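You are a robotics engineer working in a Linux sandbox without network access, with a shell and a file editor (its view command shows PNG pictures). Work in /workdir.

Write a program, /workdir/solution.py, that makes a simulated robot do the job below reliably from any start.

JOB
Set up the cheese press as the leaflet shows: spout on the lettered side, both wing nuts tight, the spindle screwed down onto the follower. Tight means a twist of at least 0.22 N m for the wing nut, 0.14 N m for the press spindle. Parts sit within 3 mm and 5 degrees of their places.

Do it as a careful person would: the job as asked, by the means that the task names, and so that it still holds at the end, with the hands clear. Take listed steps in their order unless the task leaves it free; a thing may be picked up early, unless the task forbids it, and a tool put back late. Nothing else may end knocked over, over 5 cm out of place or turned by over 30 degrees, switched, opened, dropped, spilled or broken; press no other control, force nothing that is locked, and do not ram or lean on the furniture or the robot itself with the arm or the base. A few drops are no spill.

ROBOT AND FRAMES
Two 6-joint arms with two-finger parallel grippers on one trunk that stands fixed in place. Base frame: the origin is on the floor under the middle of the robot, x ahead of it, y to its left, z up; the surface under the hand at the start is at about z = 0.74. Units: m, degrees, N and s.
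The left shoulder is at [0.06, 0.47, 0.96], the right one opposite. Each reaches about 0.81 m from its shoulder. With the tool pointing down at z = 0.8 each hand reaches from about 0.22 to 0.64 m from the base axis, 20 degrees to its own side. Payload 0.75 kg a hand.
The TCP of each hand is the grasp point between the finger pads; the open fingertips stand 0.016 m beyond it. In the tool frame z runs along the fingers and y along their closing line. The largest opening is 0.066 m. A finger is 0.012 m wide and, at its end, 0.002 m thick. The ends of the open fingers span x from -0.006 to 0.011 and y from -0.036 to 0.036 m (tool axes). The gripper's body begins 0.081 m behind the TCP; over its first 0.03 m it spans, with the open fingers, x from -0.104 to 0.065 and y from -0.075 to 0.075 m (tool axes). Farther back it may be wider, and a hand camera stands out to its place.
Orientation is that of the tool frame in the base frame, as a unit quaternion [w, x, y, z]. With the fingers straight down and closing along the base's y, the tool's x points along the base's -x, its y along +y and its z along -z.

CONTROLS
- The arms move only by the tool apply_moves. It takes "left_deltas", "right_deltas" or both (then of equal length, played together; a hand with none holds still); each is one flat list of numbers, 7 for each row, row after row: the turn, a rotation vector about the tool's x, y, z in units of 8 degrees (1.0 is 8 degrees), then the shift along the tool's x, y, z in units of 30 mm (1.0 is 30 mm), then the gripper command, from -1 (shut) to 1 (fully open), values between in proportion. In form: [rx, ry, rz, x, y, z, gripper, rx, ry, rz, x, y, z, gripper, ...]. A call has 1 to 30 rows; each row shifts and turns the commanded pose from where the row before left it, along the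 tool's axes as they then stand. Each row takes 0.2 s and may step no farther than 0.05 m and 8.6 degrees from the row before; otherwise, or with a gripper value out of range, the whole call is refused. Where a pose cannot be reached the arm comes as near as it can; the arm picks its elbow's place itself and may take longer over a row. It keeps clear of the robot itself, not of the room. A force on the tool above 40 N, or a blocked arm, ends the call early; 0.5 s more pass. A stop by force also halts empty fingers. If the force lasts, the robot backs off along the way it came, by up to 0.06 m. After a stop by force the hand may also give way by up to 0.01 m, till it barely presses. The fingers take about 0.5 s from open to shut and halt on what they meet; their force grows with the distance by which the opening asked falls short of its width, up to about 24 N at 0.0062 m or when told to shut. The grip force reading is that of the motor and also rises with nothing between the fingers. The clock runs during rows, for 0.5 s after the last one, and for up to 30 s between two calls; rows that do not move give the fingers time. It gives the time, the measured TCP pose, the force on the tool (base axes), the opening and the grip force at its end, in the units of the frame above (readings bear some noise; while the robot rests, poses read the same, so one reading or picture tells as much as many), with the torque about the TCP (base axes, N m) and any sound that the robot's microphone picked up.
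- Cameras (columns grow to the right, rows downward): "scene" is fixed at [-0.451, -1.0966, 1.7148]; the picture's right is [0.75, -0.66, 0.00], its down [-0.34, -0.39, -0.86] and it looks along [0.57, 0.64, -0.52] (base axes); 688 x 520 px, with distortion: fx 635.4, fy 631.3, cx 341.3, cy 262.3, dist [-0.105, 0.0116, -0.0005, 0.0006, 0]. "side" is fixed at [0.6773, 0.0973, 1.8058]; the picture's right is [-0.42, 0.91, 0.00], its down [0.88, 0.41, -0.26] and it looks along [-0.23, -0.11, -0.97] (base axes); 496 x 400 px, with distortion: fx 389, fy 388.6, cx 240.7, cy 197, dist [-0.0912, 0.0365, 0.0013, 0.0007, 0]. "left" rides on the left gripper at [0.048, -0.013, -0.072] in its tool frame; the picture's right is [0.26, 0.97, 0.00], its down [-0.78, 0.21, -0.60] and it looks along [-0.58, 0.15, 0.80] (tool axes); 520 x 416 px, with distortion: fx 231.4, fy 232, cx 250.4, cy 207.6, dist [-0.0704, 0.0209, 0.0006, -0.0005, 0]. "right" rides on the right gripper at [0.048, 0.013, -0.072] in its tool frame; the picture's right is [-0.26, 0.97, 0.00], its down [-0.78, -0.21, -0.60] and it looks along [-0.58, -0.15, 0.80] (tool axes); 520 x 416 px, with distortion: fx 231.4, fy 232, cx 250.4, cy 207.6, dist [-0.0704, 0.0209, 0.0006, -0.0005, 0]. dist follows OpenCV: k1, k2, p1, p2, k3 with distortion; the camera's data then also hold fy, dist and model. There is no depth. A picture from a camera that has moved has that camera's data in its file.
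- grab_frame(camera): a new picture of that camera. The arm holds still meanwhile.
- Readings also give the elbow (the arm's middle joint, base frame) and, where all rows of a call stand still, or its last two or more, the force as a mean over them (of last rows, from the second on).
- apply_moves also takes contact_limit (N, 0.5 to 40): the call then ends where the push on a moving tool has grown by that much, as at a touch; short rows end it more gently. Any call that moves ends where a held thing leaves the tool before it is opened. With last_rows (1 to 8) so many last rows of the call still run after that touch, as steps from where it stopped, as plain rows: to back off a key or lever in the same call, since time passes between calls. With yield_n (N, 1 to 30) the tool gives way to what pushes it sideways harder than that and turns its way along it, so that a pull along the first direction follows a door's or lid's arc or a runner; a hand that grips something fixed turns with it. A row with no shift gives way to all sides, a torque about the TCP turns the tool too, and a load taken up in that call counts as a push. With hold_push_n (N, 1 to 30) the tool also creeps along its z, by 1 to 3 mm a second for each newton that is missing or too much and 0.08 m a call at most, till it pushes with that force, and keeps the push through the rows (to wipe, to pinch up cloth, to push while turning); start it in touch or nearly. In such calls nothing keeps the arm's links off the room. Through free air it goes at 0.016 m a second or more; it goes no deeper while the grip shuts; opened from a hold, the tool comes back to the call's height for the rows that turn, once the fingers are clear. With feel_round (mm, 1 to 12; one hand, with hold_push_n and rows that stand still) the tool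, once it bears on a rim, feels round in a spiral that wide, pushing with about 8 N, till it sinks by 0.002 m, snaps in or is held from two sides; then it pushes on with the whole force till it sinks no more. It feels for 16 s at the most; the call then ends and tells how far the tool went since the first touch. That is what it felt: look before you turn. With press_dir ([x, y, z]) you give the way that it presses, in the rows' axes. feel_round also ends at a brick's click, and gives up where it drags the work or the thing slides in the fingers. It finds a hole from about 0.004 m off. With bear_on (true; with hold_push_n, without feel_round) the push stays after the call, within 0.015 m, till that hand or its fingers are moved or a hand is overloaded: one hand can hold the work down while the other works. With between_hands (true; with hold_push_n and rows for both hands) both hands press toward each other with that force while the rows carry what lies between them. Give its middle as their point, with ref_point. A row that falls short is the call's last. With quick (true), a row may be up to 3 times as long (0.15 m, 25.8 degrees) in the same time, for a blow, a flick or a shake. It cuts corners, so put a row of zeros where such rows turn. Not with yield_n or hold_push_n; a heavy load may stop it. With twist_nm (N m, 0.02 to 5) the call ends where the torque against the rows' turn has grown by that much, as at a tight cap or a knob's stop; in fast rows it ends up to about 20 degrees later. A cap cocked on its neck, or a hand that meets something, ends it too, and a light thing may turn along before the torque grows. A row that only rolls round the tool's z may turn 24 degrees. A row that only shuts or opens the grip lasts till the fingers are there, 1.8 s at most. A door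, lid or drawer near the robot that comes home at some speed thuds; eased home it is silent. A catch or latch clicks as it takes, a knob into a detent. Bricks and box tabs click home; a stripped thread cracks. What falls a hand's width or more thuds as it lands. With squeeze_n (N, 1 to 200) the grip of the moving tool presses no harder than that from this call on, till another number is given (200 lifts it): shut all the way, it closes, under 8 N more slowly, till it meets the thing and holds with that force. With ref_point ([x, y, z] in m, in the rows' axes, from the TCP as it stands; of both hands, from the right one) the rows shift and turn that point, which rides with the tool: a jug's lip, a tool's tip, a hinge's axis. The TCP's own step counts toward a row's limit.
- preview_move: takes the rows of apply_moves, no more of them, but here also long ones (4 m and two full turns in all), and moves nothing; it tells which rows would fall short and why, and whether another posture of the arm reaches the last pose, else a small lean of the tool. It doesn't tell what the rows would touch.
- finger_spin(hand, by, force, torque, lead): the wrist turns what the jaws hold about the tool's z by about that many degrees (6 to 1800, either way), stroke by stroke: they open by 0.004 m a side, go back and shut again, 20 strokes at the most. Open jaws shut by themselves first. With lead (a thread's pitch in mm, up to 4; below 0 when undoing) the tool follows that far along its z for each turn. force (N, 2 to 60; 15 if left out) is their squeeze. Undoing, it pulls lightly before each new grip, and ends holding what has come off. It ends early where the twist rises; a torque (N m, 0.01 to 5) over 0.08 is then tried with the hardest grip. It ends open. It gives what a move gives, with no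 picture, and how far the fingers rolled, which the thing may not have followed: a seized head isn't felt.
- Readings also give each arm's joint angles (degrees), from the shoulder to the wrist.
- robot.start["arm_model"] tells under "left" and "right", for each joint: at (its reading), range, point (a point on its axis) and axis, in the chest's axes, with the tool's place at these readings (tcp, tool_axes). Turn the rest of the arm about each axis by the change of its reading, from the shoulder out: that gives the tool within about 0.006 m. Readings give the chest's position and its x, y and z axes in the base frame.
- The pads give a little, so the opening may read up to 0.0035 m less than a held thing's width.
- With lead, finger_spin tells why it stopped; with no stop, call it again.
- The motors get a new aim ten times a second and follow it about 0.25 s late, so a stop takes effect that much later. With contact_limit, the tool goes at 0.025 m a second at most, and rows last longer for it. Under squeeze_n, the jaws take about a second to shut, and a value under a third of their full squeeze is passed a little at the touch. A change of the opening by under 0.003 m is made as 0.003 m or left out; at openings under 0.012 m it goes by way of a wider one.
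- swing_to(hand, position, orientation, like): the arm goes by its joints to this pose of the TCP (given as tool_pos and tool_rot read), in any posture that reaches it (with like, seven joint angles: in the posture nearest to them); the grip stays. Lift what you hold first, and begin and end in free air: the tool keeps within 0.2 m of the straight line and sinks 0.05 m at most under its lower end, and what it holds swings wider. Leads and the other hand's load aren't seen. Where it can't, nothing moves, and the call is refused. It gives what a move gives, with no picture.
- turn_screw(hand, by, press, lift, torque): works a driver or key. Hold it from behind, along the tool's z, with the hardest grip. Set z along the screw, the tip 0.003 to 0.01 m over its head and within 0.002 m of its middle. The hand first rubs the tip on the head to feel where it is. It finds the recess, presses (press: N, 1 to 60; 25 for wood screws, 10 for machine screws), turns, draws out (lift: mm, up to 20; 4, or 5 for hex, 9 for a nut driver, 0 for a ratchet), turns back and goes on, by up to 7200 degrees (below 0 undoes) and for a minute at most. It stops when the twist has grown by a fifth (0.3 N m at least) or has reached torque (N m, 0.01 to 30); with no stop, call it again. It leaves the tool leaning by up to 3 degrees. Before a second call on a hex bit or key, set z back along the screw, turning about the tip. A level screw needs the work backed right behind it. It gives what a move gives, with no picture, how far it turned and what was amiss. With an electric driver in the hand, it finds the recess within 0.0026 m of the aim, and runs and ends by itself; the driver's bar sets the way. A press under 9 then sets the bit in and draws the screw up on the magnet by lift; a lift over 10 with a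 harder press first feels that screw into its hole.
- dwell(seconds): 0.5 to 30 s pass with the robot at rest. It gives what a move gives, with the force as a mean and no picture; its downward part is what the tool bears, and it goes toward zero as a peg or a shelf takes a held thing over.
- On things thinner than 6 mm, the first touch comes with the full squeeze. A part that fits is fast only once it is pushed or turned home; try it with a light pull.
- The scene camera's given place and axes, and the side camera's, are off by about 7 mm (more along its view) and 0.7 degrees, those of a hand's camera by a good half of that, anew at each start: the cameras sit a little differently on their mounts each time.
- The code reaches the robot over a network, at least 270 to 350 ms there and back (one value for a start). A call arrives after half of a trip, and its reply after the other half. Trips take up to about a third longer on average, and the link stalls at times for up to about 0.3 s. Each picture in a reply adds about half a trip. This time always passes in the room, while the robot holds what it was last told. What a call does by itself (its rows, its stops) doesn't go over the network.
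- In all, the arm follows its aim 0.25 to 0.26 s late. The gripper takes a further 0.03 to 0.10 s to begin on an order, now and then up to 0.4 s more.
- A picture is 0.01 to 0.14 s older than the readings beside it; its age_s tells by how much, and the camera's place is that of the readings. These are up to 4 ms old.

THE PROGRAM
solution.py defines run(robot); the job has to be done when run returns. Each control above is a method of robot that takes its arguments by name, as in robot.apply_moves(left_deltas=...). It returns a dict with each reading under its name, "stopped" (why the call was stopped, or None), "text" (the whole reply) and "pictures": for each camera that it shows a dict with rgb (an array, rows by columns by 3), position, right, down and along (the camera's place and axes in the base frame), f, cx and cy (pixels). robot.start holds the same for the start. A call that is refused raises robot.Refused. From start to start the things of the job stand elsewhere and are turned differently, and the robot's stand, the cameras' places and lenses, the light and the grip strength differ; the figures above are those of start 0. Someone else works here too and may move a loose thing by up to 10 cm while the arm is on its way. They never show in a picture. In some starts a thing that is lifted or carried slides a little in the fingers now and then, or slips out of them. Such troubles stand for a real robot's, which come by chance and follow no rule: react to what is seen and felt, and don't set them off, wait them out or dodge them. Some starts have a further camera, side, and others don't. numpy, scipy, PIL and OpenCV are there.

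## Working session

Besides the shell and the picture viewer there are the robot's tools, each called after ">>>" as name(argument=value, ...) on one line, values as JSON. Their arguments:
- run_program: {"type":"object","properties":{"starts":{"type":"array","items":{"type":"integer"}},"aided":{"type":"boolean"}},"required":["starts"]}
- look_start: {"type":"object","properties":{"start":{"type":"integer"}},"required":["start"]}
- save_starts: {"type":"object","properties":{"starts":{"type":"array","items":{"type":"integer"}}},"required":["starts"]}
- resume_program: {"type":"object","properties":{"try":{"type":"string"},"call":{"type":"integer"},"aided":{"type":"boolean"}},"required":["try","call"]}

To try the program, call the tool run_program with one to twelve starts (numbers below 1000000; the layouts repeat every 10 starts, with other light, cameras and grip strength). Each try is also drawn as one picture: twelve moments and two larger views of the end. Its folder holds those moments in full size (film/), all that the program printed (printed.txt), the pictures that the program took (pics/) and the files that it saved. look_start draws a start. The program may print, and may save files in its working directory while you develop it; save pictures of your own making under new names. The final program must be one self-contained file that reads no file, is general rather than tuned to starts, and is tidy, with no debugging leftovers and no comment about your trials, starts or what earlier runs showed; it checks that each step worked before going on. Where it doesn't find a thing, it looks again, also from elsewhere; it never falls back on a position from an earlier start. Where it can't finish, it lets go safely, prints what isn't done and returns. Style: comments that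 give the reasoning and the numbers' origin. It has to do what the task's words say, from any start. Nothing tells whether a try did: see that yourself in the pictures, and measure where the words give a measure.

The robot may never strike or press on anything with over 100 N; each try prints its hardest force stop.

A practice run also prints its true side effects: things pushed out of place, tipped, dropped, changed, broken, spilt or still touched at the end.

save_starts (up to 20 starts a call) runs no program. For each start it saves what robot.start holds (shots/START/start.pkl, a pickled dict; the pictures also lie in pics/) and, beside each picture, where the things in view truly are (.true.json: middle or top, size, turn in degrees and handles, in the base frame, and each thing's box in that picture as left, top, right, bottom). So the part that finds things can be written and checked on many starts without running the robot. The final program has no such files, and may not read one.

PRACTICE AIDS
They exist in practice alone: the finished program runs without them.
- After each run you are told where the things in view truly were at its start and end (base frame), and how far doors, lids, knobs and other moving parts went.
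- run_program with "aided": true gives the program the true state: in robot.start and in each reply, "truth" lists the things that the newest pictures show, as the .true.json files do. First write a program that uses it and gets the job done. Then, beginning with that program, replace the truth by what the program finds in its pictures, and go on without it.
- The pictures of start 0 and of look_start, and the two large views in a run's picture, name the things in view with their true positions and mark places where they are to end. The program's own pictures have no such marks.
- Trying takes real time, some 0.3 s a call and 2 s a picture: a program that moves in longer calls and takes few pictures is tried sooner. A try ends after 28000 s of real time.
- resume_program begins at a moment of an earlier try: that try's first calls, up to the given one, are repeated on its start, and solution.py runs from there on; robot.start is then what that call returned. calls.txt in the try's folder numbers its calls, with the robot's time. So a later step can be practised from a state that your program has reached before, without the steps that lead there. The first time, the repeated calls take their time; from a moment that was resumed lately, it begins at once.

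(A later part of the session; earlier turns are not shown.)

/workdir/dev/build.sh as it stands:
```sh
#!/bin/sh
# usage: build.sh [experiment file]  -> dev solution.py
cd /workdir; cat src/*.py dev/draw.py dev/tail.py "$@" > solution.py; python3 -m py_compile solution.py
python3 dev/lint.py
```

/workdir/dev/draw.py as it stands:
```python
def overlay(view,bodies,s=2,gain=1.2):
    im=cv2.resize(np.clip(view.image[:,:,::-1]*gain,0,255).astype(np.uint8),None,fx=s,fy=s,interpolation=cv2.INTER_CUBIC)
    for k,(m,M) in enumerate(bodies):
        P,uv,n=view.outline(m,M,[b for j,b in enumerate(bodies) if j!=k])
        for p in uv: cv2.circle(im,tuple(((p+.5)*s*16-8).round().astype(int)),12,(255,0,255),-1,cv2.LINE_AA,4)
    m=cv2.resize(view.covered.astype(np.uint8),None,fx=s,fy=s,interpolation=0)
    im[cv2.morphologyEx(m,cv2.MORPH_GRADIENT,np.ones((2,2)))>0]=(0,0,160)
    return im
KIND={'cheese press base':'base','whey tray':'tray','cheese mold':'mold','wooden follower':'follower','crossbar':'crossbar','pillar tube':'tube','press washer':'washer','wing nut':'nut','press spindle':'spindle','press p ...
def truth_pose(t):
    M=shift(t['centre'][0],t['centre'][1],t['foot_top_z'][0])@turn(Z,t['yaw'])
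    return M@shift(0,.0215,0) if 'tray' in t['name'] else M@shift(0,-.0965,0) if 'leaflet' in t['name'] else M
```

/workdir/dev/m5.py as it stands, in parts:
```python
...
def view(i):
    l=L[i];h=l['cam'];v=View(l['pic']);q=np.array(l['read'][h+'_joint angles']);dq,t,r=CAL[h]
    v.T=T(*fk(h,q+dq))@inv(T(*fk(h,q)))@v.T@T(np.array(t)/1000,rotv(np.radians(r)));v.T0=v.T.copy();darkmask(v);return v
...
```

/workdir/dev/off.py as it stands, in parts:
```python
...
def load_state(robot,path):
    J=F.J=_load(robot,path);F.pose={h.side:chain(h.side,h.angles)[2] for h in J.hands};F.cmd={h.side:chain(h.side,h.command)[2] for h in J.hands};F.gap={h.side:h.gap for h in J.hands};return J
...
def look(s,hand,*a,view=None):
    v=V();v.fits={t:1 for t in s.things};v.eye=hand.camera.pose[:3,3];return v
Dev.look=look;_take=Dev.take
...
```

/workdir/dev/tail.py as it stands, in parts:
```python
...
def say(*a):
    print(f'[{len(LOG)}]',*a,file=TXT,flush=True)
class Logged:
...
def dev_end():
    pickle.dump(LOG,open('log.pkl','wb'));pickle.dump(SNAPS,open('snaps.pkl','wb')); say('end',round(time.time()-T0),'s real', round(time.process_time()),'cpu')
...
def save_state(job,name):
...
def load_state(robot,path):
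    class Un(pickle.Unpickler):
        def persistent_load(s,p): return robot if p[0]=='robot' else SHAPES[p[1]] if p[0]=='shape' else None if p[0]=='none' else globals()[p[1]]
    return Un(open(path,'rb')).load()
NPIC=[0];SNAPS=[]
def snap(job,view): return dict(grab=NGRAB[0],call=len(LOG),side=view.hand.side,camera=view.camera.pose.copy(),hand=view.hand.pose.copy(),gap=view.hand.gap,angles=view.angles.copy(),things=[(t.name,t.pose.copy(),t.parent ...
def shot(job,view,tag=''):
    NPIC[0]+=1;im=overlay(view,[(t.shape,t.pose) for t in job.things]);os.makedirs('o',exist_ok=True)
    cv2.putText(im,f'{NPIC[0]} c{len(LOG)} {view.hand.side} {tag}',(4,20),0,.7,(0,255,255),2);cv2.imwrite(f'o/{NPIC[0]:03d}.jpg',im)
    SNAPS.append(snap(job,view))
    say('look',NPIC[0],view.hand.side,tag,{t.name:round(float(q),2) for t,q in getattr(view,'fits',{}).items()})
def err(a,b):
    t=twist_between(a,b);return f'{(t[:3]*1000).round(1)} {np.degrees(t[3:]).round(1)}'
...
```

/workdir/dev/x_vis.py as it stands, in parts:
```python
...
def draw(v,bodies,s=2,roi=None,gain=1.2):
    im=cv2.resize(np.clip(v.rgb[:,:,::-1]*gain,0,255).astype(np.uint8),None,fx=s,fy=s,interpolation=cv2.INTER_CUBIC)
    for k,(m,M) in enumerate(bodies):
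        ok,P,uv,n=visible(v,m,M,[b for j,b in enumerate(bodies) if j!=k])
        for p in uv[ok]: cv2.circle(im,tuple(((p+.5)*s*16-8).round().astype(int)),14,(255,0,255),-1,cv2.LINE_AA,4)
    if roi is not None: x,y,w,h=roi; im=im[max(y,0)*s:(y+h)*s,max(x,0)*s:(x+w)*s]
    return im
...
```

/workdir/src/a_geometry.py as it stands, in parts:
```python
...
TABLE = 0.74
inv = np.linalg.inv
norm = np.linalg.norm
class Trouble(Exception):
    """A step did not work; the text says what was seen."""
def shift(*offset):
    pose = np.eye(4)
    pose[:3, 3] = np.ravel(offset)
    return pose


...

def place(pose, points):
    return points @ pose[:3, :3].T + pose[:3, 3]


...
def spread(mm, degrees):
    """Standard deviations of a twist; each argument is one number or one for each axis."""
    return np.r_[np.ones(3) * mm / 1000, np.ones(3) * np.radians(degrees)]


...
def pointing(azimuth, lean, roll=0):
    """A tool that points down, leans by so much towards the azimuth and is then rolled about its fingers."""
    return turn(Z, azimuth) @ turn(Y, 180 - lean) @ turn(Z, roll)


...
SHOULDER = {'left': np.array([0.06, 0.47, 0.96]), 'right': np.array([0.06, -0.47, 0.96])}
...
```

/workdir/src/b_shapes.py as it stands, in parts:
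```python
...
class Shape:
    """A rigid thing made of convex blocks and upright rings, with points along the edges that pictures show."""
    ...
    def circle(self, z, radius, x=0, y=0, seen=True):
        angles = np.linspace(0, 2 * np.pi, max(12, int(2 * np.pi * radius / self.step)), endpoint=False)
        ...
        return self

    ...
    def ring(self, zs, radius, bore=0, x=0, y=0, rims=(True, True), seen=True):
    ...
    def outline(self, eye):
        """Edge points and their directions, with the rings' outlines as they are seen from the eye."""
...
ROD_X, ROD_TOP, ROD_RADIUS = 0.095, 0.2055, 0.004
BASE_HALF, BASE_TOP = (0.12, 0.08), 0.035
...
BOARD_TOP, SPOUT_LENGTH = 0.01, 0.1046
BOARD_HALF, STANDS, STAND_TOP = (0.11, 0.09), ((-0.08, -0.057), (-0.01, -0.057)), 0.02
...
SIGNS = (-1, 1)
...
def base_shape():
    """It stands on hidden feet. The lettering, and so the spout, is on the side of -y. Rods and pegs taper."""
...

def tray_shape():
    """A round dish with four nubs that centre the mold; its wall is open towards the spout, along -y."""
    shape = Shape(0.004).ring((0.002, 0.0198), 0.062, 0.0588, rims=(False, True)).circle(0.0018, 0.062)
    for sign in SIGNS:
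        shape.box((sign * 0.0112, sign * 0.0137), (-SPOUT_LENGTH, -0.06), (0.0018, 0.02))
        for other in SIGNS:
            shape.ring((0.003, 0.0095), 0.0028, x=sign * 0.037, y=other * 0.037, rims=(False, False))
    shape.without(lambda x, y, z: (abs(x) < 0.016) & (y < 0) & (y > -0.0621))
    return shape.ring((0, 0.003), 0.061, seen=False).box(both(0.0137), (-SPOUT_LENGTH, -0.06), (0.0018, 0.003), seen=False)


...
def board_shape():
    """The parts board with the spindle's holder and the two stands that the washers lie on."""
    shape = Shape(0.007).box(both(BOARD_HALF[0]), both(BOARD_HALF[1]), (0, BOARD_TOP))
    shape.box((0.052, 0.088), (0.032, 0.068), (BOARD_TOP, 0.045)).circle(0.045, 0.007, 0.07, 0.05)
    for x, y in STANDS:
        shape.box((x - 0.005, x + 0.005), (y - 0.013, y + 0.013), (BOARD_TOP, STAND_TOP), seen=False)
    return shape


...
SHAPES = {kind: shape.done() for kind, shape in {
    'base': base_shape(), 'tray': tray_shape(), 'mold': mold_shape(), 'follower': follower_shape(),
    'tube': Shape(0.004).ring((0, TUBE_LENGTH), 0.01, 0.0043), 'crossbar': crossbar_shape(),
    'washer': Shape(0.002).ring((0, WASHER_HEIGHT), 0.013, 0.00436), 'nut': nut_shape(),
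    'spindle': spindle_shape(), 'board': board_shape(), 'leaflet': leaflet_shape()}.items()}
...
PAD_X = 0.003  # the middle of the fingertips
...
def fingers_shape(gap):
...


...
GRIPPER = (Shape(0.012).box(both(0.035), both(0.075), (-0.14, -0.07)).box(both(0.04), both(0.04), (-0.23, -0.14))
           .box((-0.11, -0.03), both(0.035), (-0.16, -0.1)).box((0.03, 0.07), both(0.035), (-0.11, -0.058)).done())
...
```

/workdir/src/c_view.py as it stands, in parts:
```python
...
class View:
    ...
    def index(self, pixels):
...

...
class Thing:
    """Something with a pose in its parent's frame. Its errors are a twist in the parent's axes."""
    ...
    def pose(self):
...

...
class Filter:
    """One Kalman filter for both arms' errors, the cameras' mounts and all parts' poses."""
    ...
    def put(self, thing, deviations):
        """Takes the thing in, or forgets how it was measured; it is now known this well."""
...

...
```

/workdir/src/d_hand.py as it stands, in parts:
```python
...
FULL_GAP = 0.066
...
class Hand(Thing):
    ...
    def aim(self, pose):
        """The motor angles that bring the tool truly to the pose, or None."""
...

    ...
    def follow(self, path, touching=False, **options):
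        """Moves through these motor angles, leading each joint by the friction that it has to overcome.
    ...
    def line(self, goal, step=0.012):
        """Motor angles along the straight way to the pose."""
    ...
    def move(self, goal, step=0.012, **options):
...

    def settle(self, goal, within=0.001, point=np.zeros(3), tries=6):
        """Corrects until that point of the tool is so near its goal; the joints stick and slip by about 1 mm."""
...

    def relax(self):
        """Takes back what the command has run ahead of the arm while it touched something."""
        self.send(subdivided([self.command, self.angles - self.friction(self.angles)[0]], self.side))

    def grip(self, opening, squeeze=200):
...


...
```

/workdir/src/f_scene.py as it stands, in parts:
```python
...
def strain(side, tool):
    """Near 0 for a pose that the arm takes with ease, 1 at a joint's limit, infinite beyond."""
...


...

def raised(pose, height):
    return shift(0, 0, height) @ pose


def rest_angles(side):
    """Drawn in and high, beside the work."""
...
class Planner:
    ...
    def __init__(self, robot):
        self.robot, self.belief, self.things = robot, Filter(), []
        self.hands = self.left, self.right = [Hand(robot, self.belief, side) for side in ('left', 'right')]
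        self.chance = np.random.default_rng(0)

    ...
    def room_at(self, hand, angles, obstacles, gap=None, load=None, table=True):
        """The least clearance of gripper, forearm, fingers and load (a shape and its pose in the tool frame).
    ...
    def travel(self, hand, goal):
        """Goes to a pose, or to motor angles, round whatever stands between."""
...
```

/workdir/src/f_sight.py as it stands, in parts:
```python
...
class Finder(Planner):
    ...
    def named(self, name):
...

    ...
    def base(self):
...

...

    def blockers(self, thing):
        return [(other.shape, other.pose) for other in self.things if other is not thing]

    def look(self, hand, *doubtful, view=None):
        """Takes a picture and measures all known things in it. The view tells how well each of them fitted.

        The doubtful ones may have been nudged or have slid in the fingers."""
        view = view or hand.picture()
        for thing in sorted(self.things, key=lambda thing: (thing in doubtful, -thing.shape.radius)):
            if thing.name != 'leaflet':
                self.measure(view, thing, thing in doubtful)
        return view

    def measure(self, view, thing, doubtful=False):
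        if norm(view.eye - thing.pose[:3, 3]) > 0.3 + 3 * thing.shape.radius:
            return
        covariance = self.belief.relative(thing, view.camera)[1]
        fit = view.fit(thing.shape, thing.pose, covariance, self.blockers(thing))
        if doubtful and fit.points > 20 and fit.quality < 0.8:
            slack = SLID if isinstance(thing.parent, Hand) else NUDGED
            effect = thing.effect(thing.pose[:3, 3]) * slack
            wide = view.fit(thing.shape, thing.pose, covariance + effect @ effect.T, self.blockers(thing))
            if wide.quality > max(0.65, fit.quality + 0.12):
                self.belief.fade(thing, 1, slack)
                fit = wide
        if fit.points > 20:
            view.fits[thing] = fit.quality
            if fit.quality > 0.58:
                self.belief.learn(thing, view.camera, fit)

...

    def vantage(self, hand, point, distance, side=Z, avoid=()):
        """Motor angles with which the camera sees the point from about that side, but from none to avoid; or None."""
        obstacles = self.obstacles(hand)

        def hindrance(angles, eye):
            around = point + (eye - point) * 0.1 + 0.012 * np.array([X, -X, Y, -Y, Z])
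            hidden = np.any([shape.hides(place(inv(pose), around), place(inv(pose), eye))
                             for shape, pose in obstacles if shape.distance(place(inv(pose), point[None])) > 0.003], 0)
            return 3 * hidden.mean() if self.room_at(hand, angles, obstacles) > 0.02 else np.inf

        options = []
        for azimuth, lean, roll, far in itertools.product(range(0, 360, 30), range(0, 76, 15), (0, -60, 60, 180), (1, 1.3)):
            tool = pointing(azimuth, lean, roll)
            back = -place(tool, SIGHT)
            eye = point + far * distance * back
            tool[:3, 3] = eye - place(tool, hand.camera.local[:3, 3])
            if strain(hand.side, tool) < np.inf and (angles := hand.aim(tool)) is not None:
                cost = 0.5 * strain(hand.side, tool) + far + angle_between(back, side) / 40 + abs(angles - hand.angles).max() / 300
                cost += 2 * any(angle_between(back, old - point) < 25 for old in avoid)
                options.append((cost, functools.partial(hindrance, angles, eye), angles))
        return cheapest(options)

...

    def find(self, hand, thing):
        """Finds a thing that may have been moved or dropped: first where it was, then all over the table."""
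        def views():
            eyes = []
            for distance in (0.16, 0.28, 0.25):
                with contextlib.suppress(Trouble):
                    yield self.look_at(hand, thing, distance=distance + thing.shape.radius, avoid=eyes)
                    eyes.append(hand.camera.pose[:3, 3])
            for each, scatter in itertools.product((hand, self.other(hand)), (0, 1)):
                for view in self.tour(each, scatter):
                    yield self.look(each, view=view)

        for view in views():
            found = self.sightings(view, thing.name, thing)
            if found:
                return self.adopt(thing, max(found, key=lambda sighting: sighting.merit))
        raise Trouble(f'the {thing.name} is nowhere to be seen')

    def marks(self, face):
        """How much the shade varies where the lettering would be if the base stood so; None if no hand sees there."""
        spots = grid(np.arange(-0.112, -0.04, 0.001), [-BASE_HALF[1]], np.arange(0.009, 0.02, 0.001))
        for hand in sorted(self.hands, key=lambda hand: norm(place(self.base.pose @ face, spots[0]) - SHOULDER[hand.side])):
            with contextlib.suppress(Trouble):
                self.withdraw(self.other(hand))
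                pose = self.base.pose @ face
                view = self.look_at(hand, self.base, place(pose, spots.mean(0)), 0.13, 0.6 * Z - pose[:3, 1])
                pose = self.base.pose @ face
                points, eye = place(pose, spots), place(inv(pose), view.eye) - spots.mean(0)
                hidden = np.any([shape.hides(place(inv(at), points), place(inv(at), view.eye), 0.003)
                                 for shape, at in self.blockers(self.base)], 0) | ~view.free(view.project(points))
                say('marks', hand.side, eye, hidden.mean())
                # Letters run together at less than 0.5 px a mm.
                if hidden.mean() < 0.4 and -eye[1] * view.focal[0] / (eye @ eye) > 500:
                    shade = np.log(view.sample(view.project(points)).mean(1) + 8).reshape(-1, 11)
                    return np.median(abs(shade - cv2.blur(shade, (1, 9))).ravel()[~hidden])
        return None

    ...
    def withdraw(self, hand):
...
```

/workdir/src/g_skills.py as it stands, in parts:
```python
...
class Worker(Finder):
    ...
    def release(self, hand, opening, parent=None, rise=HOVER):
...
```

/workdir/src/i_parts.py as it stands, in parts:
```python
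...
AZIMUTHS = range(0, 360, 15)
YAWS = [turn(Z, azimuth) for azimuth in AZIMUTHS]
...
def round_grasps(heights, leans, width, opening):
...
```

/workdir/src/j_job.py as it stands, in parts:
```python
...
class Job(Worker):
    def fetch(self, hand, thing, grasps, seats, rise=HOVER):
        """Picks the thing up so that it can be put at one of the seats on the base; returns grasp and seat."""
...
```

View /workdir/v/z.png

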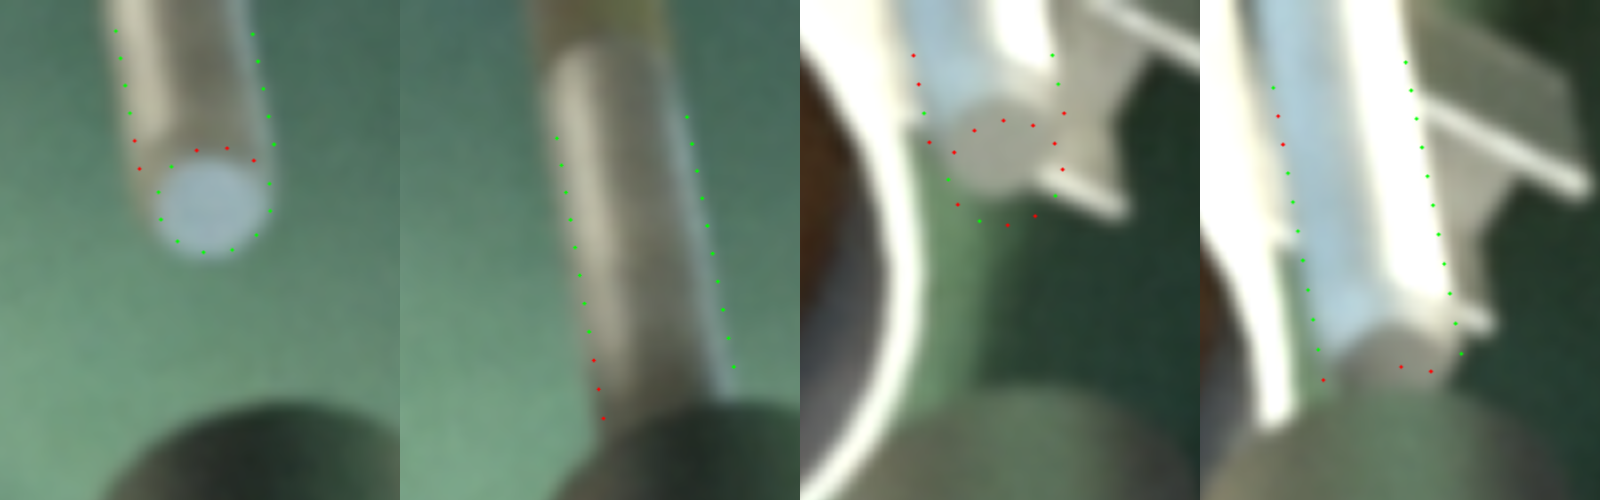

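```bash
cd /workdir; python3 - <<'E'
s=open('src/b_shapes.py').read()
s=s.replace('''    """The parts board with the spindle's holder and the two stands that the washers lie on."""''','''    """The parts board with the spindle's holder, the two stands that the washers lie on and the tubes' pegs."""''')
s=s.replace('''(BOARD_TOP, STAND_TOP), seen=False)
''','''(BOARD_TOP, STAND_TOP), seen=False)
        shape.ring((BOARD_TOP, 0.038), 0.0035, x=x, y=0.055, seen=False)
''')
s=s.replace('''def tray_shape():''','''def tip_shape():
    """A rod's threaded end, with the origin at its top."""
    shape = Shape(0.002).ring((-0.025, -0.003), 0.0039, rims=(False, False))
    return shape.ring((-0.003, 0), 0.0029, seen=False).circle(0, 0.0029)


def tray_shape():''')
s=s.replace("""    'base': base_shape(), 'tray'""","""    'base': base_shape(), 'tip': tip_shape(), 'tray'""")
open('src/b_shapes.py','w').write(s)

s=open('src/f_sight.py').read()
s=s.replace('''    def blockers(self, thing):
        return [(other.shape, other.pose) for other in self.things if other is not thing]
''','''    def blockers(self, thing, view):
        other = self.other(view.hand)
        return [(each.shape, each.pose) for each in self.things
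                if each is not thing and not (thing.name == 'tip' and each is thing.parent)
                ] + [(GRIPPER, other.pose), (fingers_shape(round(other.gap, 3)), other.pose)]
''')
s=s.replace("self.blockers(thing)","self.blockers(thing, view)").replace("self.blockers(self.base)","self.blockers(self.base, view)")
s=s.replace('''        for thing in sorted(self.things, key=lambda thing: (thing in doubtful, -thing.shape.radius)):''','''        for thing in sorted(self.things + self.tips, key=lambda thing: (thing in doubtful, -thing.shape.radius)):''')
s=s.replace('''    def vantage(self, hand, point, distance, side=Z, avoid=()):
        """Motor angles with which the camera sees the point from about that side, but from none to avoid; or None."""
        obstacles = self.obstacles(hand)
''','''    def vantage(self, hand, point, distance, side=Z, avoid=(), coming=()):
        """Motor angles with which the camera sees the point from about that side, or None.

        It shuns the sides of the points to avoid, and keeps off the obstacles that are coming."""
        obstacles = self.obstacles(hand)
''')
s=s.replace("if self.room_at(hand, angles, obstacles) > 0.02 else np.inf","if self.room_at(hand, angles, [*obstacles, *coming]) > 0.02 else np.inf")
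s=s.replace('''    def find(self, hand, thing):''','''    def watch(self, hand, point, poses):
        """Has the other camera look at the point across this hand's line of sight, clear of its poses to come."""
        other, across = self.other(hand), np.cross(Z, point - hand.camera.pose[:3, 3])
        across = across / norm(across) * np.sign(across @ (SHOULDER[other.side] - point))
        coming = [(shape, pose) for pose in poses for shape in (GRIPPER, fingers_shape(FULL_GAP))]
        angles = self.vantage(other, point, 0.15, across + 0.35 * Z, coming=coming)
        if angles is None:
            raise Trouble(f'the {other.side} camera gets no view of the work')
        self.travel(other, angles)

    def find(self, hand, thing):''')
open('src/f_sight.py','w').write(s)
s=open('src/f_scene.py').read()
s=s.replace("self.robot, self.belief, self.things = robot, Filter(), []","self.robot, self.belief, self.things, self.tips = robot, Filter(), [], []")
open('src/f_scene.py','w').write(s)
s=open('dev/tail.py').read()
s=s.replace("    return Un(open(path,'rb')).load()","""    J=Un(open(path,'rb')).load()
    if not getattr(J,'tips',None): J.tips=[J.belief.put(Thing('tip',SHAPES['tip'],J.base,shift(s*ROD_X,0,ROD_TOP)),spread([.7,.7,.3],.05)) for s in SIGNS]
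    return J""")
s=s.replace("im=overlay(view,[(t.shape,t.pose) for t in job.things])","im=overlay(view,[(t.shape,t.pose) for t in job.things],[(t.shape,t.pose) for t in job.tips])")
s=s.replace("{t.name:round(float(q),2) for t,q in getattr(view,'fits',{}).items()}","' '.join(f'{t.name[:3]}{q*100:.0f}' for t,q in getattr(view,'fits',{}).items())")
s=s.replace("for t in job.things],fits=","for t in job.things+job.tips],fits=")
s+='''def true(J,thing):
    c=[t for t in J.robot.last.get('truth') or [] if KIND[t['name']]==thing.name]
    if not c: return '-'
    t=min(c,key=lambda t:norm(np.array(t['centre'])-place(thing.pose,thing.shape.middle)));return f"TRUE {t['centre'][:2]} z{(t['foot_top_z'][0]-TABLE)*1000:.0f}-{(t['foot_top_z'][1]-TABLE)*1000:.0f} yaw{t['yaw']:.0f} tilt{t['tilt']}"
'''
open('dev/tail.py','w').write(s)
s=open('dev/draw.py').read()
s=s.replace("def overlay(view,bodies,s=2","def overlay(view,bodies,tips=(),s=2")
s=s.replace("    m=cv2.resize(","""    for m,M in tips:
        for p in view.outline(m,M,bodies[1:])[1]: cv2.circle(im,tuple(((p+.5)*s*16-8).round().astype(int)),12,(0,255,255),-1,cv2.LINE_AA,4)
    m=cv2.resize(""")
open('dev/draw.py','w').write(s)
s=open('dev/off.py').read()
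s=s.replace("v.eye=hand","v.hand=hand;v.eye=hand")
open('dev/off.py','w').write(s)
E
cat > dev/e6.py <<'E'
def wiggle(hand,r,down=0.0):
    p=hand.pose;path=[hand.aim(shift(r*min(1,k/3)*np.cos(k*np.pi/4),r*min(1,k/3)*np.sin(k*np.pi/4),-down)@p) for k in range(1,13)]+[hand.aim(raised(p,-down))]
    hand.follow(path,touching=True)
def tube(J,thing,k,squeeze):
    hand,left=J.right,J.left;entry=ROD_TOP-BASE_TOP;tip=J.tips[k]
    G=round_grasps([0.032], range(48, 70, 6), 0.017, 0.04)
    grasp,seat=J.fetch(hand,thing,[g for g in G if g.local[2,0]<0],[shift(SIGNS[k]*ROD_X,0,BASE_TOP)@y for y in YAWS],entry+.015)
    def spot(): return tip.pose@shift(0,0,-ROD_TOP)@shift(0,0,BASE_TOP)@shift(-seat[:3,3])@seat
    goal=lambda h: raised(spot(),h)@inv(thing.local)
    J.travel(hand,goal(entry+.02));J.look(hand,thing)
    J.watch(hand,tip.pose[:3,3],[goal(h) for h in (0,.06,.12)]);J.look(left,thing);say('hover',err(spot(),thing.pose),true(J,thing))
    for peck in range(6):
        hand.settle(goal(entry+.009),.002);J.look(hand,thing);J.look(left,thing)
        hand.settle(goal(entry+.003),.0006,thing.local[:3,3],4);say('above',err(spot(),thing.pose));J.look(left,thing);J.look(hand,thing)
        say('above',err(spot(),thing.pose),true(J,thing))
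        hand.move(goal(entry-.007),.002,touching=True);say('peck',err(spot(),thing.pose),hand.force,true(J,thing));J.look(left,thing);say('seen',err(spot(),thing.pose))
        if (thing.pose-spot())[2,3]<entry-.003: break
        hand.relax()
    else: raise Trouble('not on')
    if squeeze: hand.grip(0,squeeze)
    stalls=0
    for n in range(40):
        h=(thing.pose-spot())[2,3]
        if h<.002 or stalls>6: break
        step=.006 if h>entry-.045 else .012
        hand.move(goal(max(h-step,-.001)),.003,touching=True)
        if n%2 or h>entry-.045: J.look(left if h>entry-.06 else hand,thing)
        say('down',err(spot(),thing.pose),hand.force,hand.gap,true(J,thing))
        if h-(thing.pose-spot())[2,3]<step/3 and h>.008:
            stalls+=1;hand.relax();wiggle(hand,.0015,.002);say('wiggle',err(spot(),thing.pose),hand.force,true(J,thing))
    hand.relax();J.release(hand,grasp.opening,J.base,rise=0.001);hand.move(hand.pose@shift(0,0,-.04));hand.grip(FULL_GAP);J.look(hand,thing)
    say('seated',err(seat,thing.local),true(J,thing));J.withdraw(left)
def run(robot):
    robot=Logged(robot);J=load_state(robot,'/workdir/runs/013_start20/near.state')
    for k,t in enumerate(J.named('tube')):
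        try: tube(J,t,k,(0,8)[k])
        except Exception: say(traceback.format_exc());break
    save_state(J,'tubes')
    dev_end()
E
sh dev/build.sh dev/e6.py; python3 dev/off.py 1200
```

```text
[0] Traceback (most recent call last):
  File "solution.py", line 1807, in run
  File "solution.py", line 1778, in tube
  File "solution.py", line 1535, in fetch
Trouble: no grasp for the tube

[0] CHECKPOINT tubes call 0
[0] end 1 s real 1 cpu
```

```bash
cd /workdir; cat > dev/g1.py <<'E'
import sys;sys.argv=[''];src=open('/workdir/dev/off.py').read().split('run(F)')[0];exec(src)
J=load_state(Logged(F),'/workdir/runs/013_start20/near.state');hand=J.right
for k,thing in enumerate(J.named('tube')):
  others=J.obstacles(hand,ignore=[thing])
  for h in (.032,.045):
    for lean in (30,36,42,48,54,60,66):
        out=[]
        for name,P,rise in (('start',thing.pose,.04),('end',J.base.pose@shift(SIGNS[k]*ROD_X,0,BASE_TOP),.185)):
            best=[]
            for az in AZIMUTHS:
                t=shift(P[:3,3]+h*Z)@pointing(az,lean)@shift(-PAD_X,0,0)
                st=max(strain('right',t),strain('right',raised(t,rise)))
                if st<np.inf: best.append((round(min(J.room_at(hand,hand.aim(raised(t,r)),others,.04)+.05*r for r in (0,rise/2,rise))*1000),az,round(st,1)))
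            out.append(sorted(best)[-2:])
        print(k,h,lean,*[[tuple(map(float,x)) for x in o] for o in out])
E
python3 dev/g1.py
```

```text
0 0.032 30 [(-3.0, 330.0, 0.5), (0.0, 345.0, 0.5)] [(-29.0, 330.0, 0.5), (-29.0, 345.0, 0.3)]
0 0.032 36 [(-3.0, 330.0, 0.5), (0.0, 345.0, 0.5)] [(-21.0, 330.0, 0.6), (-21.0, 345.0, 0.3)]
0 0.032 42 [(-1.0, 345.0, 0.5), (0.0, 0.0, 0.7)] [(-12.0, 315.0, 1.6), (-12.0, 330.0, 0.6)]Traceback (most recent call last):
  File "/workdir/dev/g1.py", line 13, in <module>
    if st<np.inf: best.append((round(min(J.room_at(hand,hand.aim(raised(t,r)),others,.04)+.05*r for r in (0,rise/2,rise))*1000),az,round(st,1)))
                                     ~~~^^^^^^^^^^^^^^^^^^^^^^^^^^^^^^^^^^^^^^^^^^^^^^^^^^^^^^^^^^^^^^^^^^^^^^^^^^^^^^^^^
  File "/workdir/dev/g1.py", line 13, in <genexpr>
    if st<np.inf: best.append((round(min(J.room_at(hand,hand.aim(raised(t,r)),others,.04)+.05*r for r in (0,rise/2,rise))*1000),az,round(st,1)))
                                         ~~~~~~~~~^^^^^^^^^^^^^^^^^^^^^^^^^^^^^^^^^^^^^^^
  File "solution.py", line 1038, in room_at
TypeError: unsupported operand type(s) for +: 'NoneType' and 'float'
```

```bash
cd /workdir; sed -i 's/if st<np.inf: best/if st<np.inf and all(hand.aim(raised(t,r)) is not None for r in (0,rise\/2,rise)): best/; s/(30,36,42,48,54,60,66)/(42,48,54,60,66,72)/; s/(.032,.045)/(.032,.045,.06)/' dev/g1.py; python3 dev/g1.py
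```

```text
0 0.032 42 [(-1.0, 345.0, 0.5), (0.0, 0.0, 0.7)] [(-12.0, 315.0, 1.6), (-12.0, 330.0, 0.6)]
0 0.032 48 [(-1.0, 345.0, 0.5), (2.0, 0.0, 0.7)] [(-2.0, 315.0, 1.8), (-2.0, 330.0, 0.6)]
0 0.032 54 [(-3.0, 345.0, 0.5), (-1.0, 0.0, 0.7)] [(-4.0, 345.0, 0.5), (1.0, 330.0, 0.7)]
0 0.032 60 [(-9.0, 330.0, 0.6), (-3.0, 315.0, 1.0)] [(-5.0, 330.0, 0.9), (-4.0, 345.0, 0.5)]
0 0.032 66 [(-16.0, 45.0, 1.2), (-15.0, 330.0, 0.7)] [(-11.0, 330.0, 1.1), (-11.0, 345.0, 0.6)]
0 0.032 72 [(-20.0, 60.0, 0.8), (-14.0, 45.0, 1.4)] [(-21.0, 0.0, 0.6), (-17.0, 345.0, 0.8)]
0 0.045 42 [(1.0, 330.0, 0.5), (2.0, 345.0, 0.5)] [(-3.0, 330.0, 0.6), (-3.0, 345.0, 0.3)]
0 0.045 48 [(2.0, 345.0, 0.5), (5.0, 0.0, 0.7)] [(1.0, 345.0, 0.4), (6.0, 330.0, 0.6)]
0 0.045 54 [(2.0, 345.0, 0.5), (6.0, 0.0, 0.6)] [(2.0, 345.0, 0.4), (11.0, 330.0, 0.7)]
0 0.045 60 [(1.0, 330.0, 0.6), (2.0, 0.0, 0.7)] [(2.0, 345.0, 0.5), (5.0, 330.0, 0.8)]
0 0.045 66 [(-5.0, 0.0, 0.8), (-5.0, 315.0, 1.0)] [(-1.0, 330.0, 1.0), (-1.0, 345.0, 0.6)]
0 0.045 72 [(-14.0, 0.0, 0.9), (-13.0, 45.0, 1.3)] [(-8.0, 330.0, 1.2), (-8.0, 345.0, 0.7)]
0 0.06 42 [(9.0, 330.0, 0.4), (12.0, 345.0, 0.4)] [(4.0, 330.0, 0.7), (4.0, 345.0, 0.3)]
0 0.06 48 [(9.0, 330.0, 0.4), (11.0, 345.0, 0.4)] [(9.0, 345.0, 0.3), (10.0, 330.0, 0.7)]
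0 0.06 54 [(10.0, 330.0, 0.5), (14.0, 0.0, 0.6)] [(9.0, 345.0, 0.4), (14.0, 330.0, 0.7)]
0 0.06 60 [(7.0, 330.0, 0.5), (9.0, 0.0, 0.6)] [(7.0, 345.0, 0.5), (15.0, 330.0, 0.8)]
0 0.06 66 [(-2.0, 0.0, 0.7), (5.0, 315.0, 0.9)] [(10.0, 330.0, 0.9), (10.0, 345.0, 0.5)]
0 0.06 72 [(-13.0, 45.0, 1.2), (-4.0, 0.0, 0.9)] [(5.0, 330.0, 1.1), (5.0, 345.0, 0.6)]
1 0.032 42 [(-2.0, 0.0, 0.9), (0.0, 45.0, 0.7)] [(-13.0, 165.0, 0.5), (-13.0, 345.0, 0.4)]
1 0.032 48 [(-3.0, 45.0, 0.7), (4.0, 0.0, 0.9)] [(-3.0, 135.0, 0.4), (-3.0, 150.0, 0.4)]
1 0.032 54 [(-1.0, 0.0, 0.9), (-1.0, 30.0, 1.6)] [(4.0, 105.0, 0.6), (4.0, 120.0, 0.4)]
1 0.032 60 [(-9.0, 0.0, 1.1), (-9.0, 45.0, 0.8)] [(8.0, 105.0, 0.7), (13.0, 90.0, 1.1)]
1 0.032 66 [(-12.0, 45.0, 0.9), (-12.0, 330.0, 0.6)] [(-2.0, 120.0, 0.7), (9.0, 105.0, 0.9)]
1 0.032 72 [(-15.0, 315.0, 0.8), (-13.0, 330.0, 0.7)] [(-5.0, 120.0, 0.8), (7.0, 105.0, 1.1)]
1 0.045 42 [(0.0, 90.0, 0.5), (6.0, 45.0, 0.7)] [(-3.0, 165.0, 0.6), (-3.0, 345.0, 0.4)]
1 0.045 48 [(2.0, 45.0, 0.6), (4.0, 0.0, 0.8)] [(6.0, 135.0, 0.3), (6.0, 150.0, 0.4)]
1 0.045 54 [(3.0, 30.0, 1.5), (6.0, 0.0, 0.8)] [(14.0, 90.0, 0.7), (14.0, 105.0, 0.5)]
1 0.045 60 [(-1.0, 345.0, 0.5), (2.0, 0.0, 1.0)] [(13.0, 105.0, 0.6), (16.0, 90.0, 0.9)]
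1 0.045 66 [(-6.0, 0.0, 1.2), (-5.0, 330.0, 0.5)] [(1.0, 120.0, 0.6), (14.0, 105.0, 0.8)]
1 0.045 72 [(-10.0, 315.0, 0.8), (-8.0, 330.0, 0.6)] [(-3.0, 120.0, 0.7), (11.0, 105.0, 1.0)]
1 0.06 42 [(11.0, 90.0, 0.4), (12.0, 45.0, 0.6)] [(5.0, 30.0, 1.3), (5.0, 120.0, 0.3)]
1 0.06 48 [(7.0, 45.0, 0.6), (9.0, 0.0, 0.8)] [(10.0, 150.0, 0.4), (11.0, 120.0, 0.3)]
1 0.06 54 [(12.0, 30.0, 1.4), (16.0, 0.0, 0.8)] [(16.0, 120.0, 0.4), (16.0, 135.0, 0.4)]
1 0.06 60 [(8.0, 30.0, 1.7), (9.0, 0.0, 0.9)] [(16.0, 105.0, 0.5), (16.0, 135.0, 0.5)]
1 0.06 66 [(4.0, 345.0, 0.6), (8.0, 0.0, 1.1)] [(16.0, 90.0, 1.0), (16.0, 105.0, 0.7)]
1 0.06 72 [(-1.0, 345.0, 0.7), (0.0, 0.0, 1.3)] [(5.0, 120.0, 0.7), (13.0, 105.0, 0.9)]
```

```bash
cd /workdir; sed -i 's/round_grasps(\[0.032\], range(48, 70, 6)/round_grasps([0.047], range(48, 70, 3)/' dev/e6.py; sh dev/build.sh dev/e6.py; python3 dev/off.py 700
```

```text
n [ -1.6   0.1 135.8] [-0.1  0.7 -0.2] [0 0 0] 0.017 -
[48] down [ -1.8  -0.7 124.3] [-0.3  0.7 -0.1] [0 0 0] 0.017 -
[49] down [ -2.   -0.2 107.3] [-0.1  0.7 -0.2] [0 0 0] 0.017 -
[50] down [-2.2 -0.3 90.3] [-0.2  0.7 -0.2] [0 0 0] 0.017 -
[51] down [-2.5 -0.5 73.3] [-0.2  0.7 -0.2] [0 0 0] 0.017 -
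[52] down [-2.6 -0.6 56.4] [-0.2  0.7 -0.2] [0 0 0] 0.017 -
[53] down [-0.2  0.2 40.5] [-0.1  0.4 -0.2] [0 0 0] 0.017 -
[54] down [-3.2 -0.9 23.6] [-0.2  0.7 -0.2] [0 0 0] 0.017 -
[55] down [2.3 1.  8.6] [ 0.  -0.  -0.2] [0 0 0] 0.017 -
[56] down [-3.7 -1.2 -5.9] [-0.3  0.8 -0.2] [0 0 0] 0.017 -
[61] seated [ 1.9 -3.4 -5.9] [-0.7 -0.4 -0.2] -
[63] CHECKPOINT tubes call 63
[63] end 4 s real 5 cpu
```

>>> resume_program(try="013_start20", call=553, aided=true)

```text
start 20: the program ran to its end; ended at 1239 s after 93 calls; force stops 0; side effects: cp pillar0 is still touched; picture: runs/015_start20/film.png
truly, at the start (base frame, m): cheese press base middle [0.55, 0.002, 0.843], turned -94.0 degrees; whey tray middle [0.504, 0.221, 0.75], turned -88.0 degrees; cheese mold middle [0.46, 0.389, 0.782], turned 69.0 degrees; wooden follower middle [0.605, 0.375, 0.762], turned -88.0 degrees; crossbar middle [0.355, 0.015, 0.75], turned 49.0 degrees; pillar tube middle [0.585, -0.22, 0.812], turned -90.0 degrees; press washer middle [0.473, -0.22, 0.762], turned -90.0 degrees; pillar tube middle [0.585, -0.29, 0.812], turned -90.0 degrees; press washer middle [0.473, -0.29, 0.762], turned -90.0 degrees; wing nut middle [0.663, -0.318, 0.749], turned -20.0 degrees; wing nut middle [0.4, -0.378, 0.749], turned 153.0 degrees; press spindle middle [0.639, -0.195, 0.772], turned -65.0 degrees; press parts board middle [0.53, -0.3, 0.762], turned -90.0 degrees
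truly, at the end (base frame, m): cheese press base middle [0.337, -0.129, 0.843], turned -103.0 degrees; whey tray middle [0.317, -0.122, 0.785], turned -103.0 degrees; cheese mold middle [0.337, -0.129, 0.821], turned 53.0 degrees; wooden follower middle [0.338, -0.128, 0.859], turned 60.0 degrees; crossbar middle [0.534, -0.532, 0.75], turned 0.0 degrees; pillar tube middle [0.36, -0.033, 1.009], turned -118.0 degrees; press washer middle [0.472, -0.221, 0.762], turned -90.0 degrees; pillar tube middle [0.583, -0.291, 0.812], turned -89.0 degrees; press washer middle [0.472, -0.291, 0.762], turned -90.0 degrees; wing nut middle [0.663, -0.318, 0.749], turned -20.0 degrees; wing nut middle [0.4, -0.378, 0.749], turned 153.0 degrees; press spindle middle [0.658, -0.138, 0.754], turned -160.0 degrees; press parts board middle [0.529, -0.301, 0.762], turned -90.0 degrees
```

```bash
cd /workdir; cut -c1-150 runs/015_start20/dev.txt | grep -v "look" | head -90
```

```text
[0] TAKE tube right lean 51 [ 35.6084  43.0569  92.0429 -81.4836  32.6879 119.4524]
[12] took 0.0169 [-0.4  0.  -0. ] [-0. -0. -0.]
[19] hover [  0.9  -0.3 195.1] [-0.3 -1.2  0.1] TRUE [0.358, -0.035] z230-355 yaw-116 tilt2
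[27] above [  0.    0.1 173.1] [-0.1 -0.   0.3]
[29] above [ -0.    0.3 171.9] [-0.3  0.   0.1] TRUE [0.359, -0.035] z207-332 yaw-116 tilt0
[30] peck [  1.7   1.4 170.7] [ 0.5 -0.7  0.5] [1.2 7.8 7.7] TRUE [0.36, -0.034] z205-330 yaw-118 tilt1
[31] seen [  1.4   1.7 170.9] [ 0.4 -0.7  0.5]
[40] above [  0.4   1.8 175. ] [ 0.4 -0.   0.1]
[42] above [ -0.2   2.3 173.7] [-0.1  0.5  0.3] TRUE [0.359, -0.033] z209-334 yaw-118 tilt0
[43] peck [  0.6   2.  171.3] [ 0.1 -0.7  0.8] [1.8 8.8 5.4] TRUE [0.359, -0.034] z205-330 yaw-118 tilt1
[44] seen [  0.4   2.2 171.1] [ 0.4 -0.4  0.2]
[54] above [ -0.2   1.5 173.6] [0.2 0.1 0.1]
[56] above [ -0.4   1.7 171.9] [ 0.   0.2 -0.3] TRUE [0.359, -0.034] z207-332 yaw-118 tilt1
[57] peck [  1.    1.8 170.9] [ 0.5 -0.8  0.6] [2.3 8.7 4.6] TRUE [0.359, -0.034] z205-330 yaw-117 tilt1
[58] seen [  0.7   2.  170.9] [ 0.7 -0.6  0.3]
[66] above [ -0.3   1.1 174.4] [ 0.2 -0.1 -0.1]
[68] above [ -0.5   1.4 173.4] [ 0.1  0.1 -0.3] TRUE [0.359, -0.035] z208-333 yaw-118 tilt1
[69] peck [  1.    1.9 171. ] [ 0.4 -0.9  0.2] [2.3 8.4 7.5] TRUE [0.359, -0.034] z205-330 yaw-118 tilt1
[70] seen [ -0.1   2.5 170.8] [0.8 0.4 0.4]
[78] above [  0.1   1.1 175.1] [0.2 0.  0. ]
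[80] above [  0.2   1.5 173.9] [ 0.1  0.1 -0.1] TRUE [0.359, -0.034] z209-334 yaw-118 tilt0
[81] peck [  1.1   1.5 171.1] [ 0.1 -1.   0.5] [0.7 8.9 7.7] TRUE [0.359, -0.034] z205-330 yaw-118 tilt0
[82] seen [  1.    1.7 171. ] [ 0.3 -0.8  0.4]
[88] above [ -0.3   0.4 173.6] [0.1 0.2 0.1]
[90] above [ -0.1   0.6 172.4] [-0.1  0.2  0.2] TRUE [0.359, -0.035] z208-332 yaw-118 tilt0
[91] peck [  1.2   1.7 171. ] [ 0.  -1.1  0.4] [-0.7  2.3  8.9] TRUE [0.36, -0.034] z205-330 yaw-118 tilt0
[92] seen [  1.2   1.8 170.8] [ 0.2 -0.8  0.3]
[93] Traceback (most recent call last):
  File "solution.py", line 1807, in run
    try: tube(J,t,k,(0,8)[k])
         ~~~~^^^^^^^^^^^^^^^^
  File "solution.py", line 1790, in tube
    else: raise Trouble('not on')
          ^^^^^^^^^^^^^^^^^^^^^^^
<run_path>.Trouble: not on

[93] CHECKPOINT tubes call 93
[93] end 931 s real 15 cpu
```

```bash
cd /workdir; python3 - <<'E'
s=open('src/d_hand.py').read()
s=s.replace('''    def relax(self):''','''    def dab(self, goal, rise, press):
        """Rises to so far over the pose and comes down to so far under it, with every joint arriving from the same
        side each time. Where the tool lands then repeats to about 0.4 mm, so a miss can be allowed for."""
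        heights = np.arange(rise, -press - 0.001, -0.002)
        path = [self.aim(raised(goal, height)) for height in heights]
        if any(angles is None for angles in path):
            raise Trouble(f'the {self.side} hand does not reach {goal[:3, 3].round(3)}')
        # 0.3 degrees take every joint through its play; that is made up in the first third of the way down.
        detour = 0.3 * np.sign(path[0] - path[-1]) * np.clip(1 - 3 * (rise - heights) / (rise + press), 0, 1)[:, None]
        lifted = self.line(raised(self.pose, max(0, goal[2, 3] + rise - self.pose[2, 3])), 0.004)
        return self.follow([*lifted, path[0] + detour[0], *(path + detour)], touching=True)

    def relax(self):''')
open('src/d_hand.py','w').write(s)
s=open('src/f_scene.py').read()
s=s.replace('''def raised(pose, height):
    return shift(0, 0, height) @ pose


''','')
open('src/f_scene.py','w').write(s)
s=open('src/a_geometry.py').read()
s=s.replace('''def place(pose''','''def raised(pose, height):
    return shift(0, 0, height) @ pose


def place(pose''')
open('src/a_geometry.py','w').write(s)
s=open('dev/e6.py').read()
a=s.index("    for peck in range(6)");b=s.index("    if squeeze:")
s=s[:a]+'''    hand.move(goal(entry+.012));J.look(hand,thing);J.look(left,thing);off=np.zeros(3)
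    for peck in range(8):
        top=(.003 if peck==0 else 0)
        hand.dab(shift(off)@goal(entry+top),.01,.004 if peck else 0);say('peck',err(spot(),thing.pose),hand.force,true(J,thing));J.look(left,thing);J.look(hand,thing);say('seen',err(spot(),thing.pose),off)
        if (thing.pose-spot())[2,3]<entry-.0025: break
        off-=(thing.pose-spot())[:3,3]*[1,1,0]*.9
    else: raise Trouble('not on')
'''+s[b:]
s=s.replace("hand.move(goal(max(h-step,-.001)),.003,touching=True)","hand.move(shift(off)@goal(max(h-step,-.001)),.003,touching=True)")
open('dev/e6.py','w').write(s)
E
sh dev/build.sh dev/e6.py; python3 dev/off.py 300
```

```text
0.2] [0 0 0] 0.017 -
[54] down [-0.  -0.4 32.5] [-0.1  0.5 -0.2] [0 0 0] 0.017 -
[55] down [ 0.3 -0.3 16.5] [-0.1  0.4 -0.2] [0 0 0] 0.017 -
[56] down [ 0.3 -0.4  0.4] [-0.1  0.4 -0.2] [0 0 0] 0.017 -
[61] seated [0.2 0.3 0.4] [-0.3 -0.2 -0.2] -
[63] CHECKPOINT tubes call 63
[63] end 4 s real 5 cpu
```

>>> resume_program(try="013_start20", call=553, aided=true)

```text
start 20: the program ran to its end; ended at 1382 s after 145 calls; force stops 1, the hardest at 41 N; side effects: none; picture: runs/016_start20/film.png
truly, at the start (base frame, m): cheese press base middle [0.55, 0.002, 0.843], turned -94.0 degrees; whey tray middle [0.504, 0.221, 0.75], turned -88.0 degrees; cheese mold middle [0.46, 0.389, 0.782], turned 69.0 degrees; wooden follower middle [0.605, 0.375, 0.762], turned -88.0 degrees; crossbar middle [0.355, 0.015, 0.75], turned 49.0 degrees; pillar tube middle [0.585, -0.22, 0.812], turned -90.0 degrees; press washer middle [0.473, -0.22, 0.762], turned -90.0 degrees; pillar tube middle [0.585, -0.29, 0.812], turned -90.0 degrees; press washer middle [0.473, -0.29, 0.762], turned -90.0 degrees; wing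 nut middle [0.663, -0.318, 0.749], turned -20.0 degrees; wing nut middle [0.4, -0.378, 0.749], turned 153.0 degrees; press spindle middle [0.639, -0.195, 0.772], turned -65.0 degrees; press parts board middle [0.53, -0.3, 0.762], turned -90.0 degrees
truly, at the end (base frame, m): cheese press base middle [0.337, -0.129, 0.843], turned -103.0 degrees; whey tray middle [0.317, -0.122, 0.785], turned -103.0 degrees; cheese mold middle [0.337, -0.128, 0.821], turned 53.0 degrees; wooden follower middle [0.338, -0.128, 0.859], turned 61.0 degrees; crossbar middle [0.534, -0.532, 0.75], turned 0.0 degrees; pillar tube middle [0.361, -0.033, 1.001], turned -121.0 degrees; press washer middle [0.471, -0.221, 0.762], turned -89.0 degrees; pillar tube middle [0.312, -0.215, 0.994], turned 80.0 degrees; press washer middle [0.472, -0.291, 0.762], turned -89.0 degrees; wing nut middle [0.663, -0.318, 0.749], turned -20.0 degrees; wing nut middle [0.4, -0.378, 0.749], turned 153.0 degrees; press spindle middle [0.647, -0.172, 0.754], turned 85.0 degrees; press parts board middle [0.529, -0.3, 0.762], turned -89.0 degrees
```

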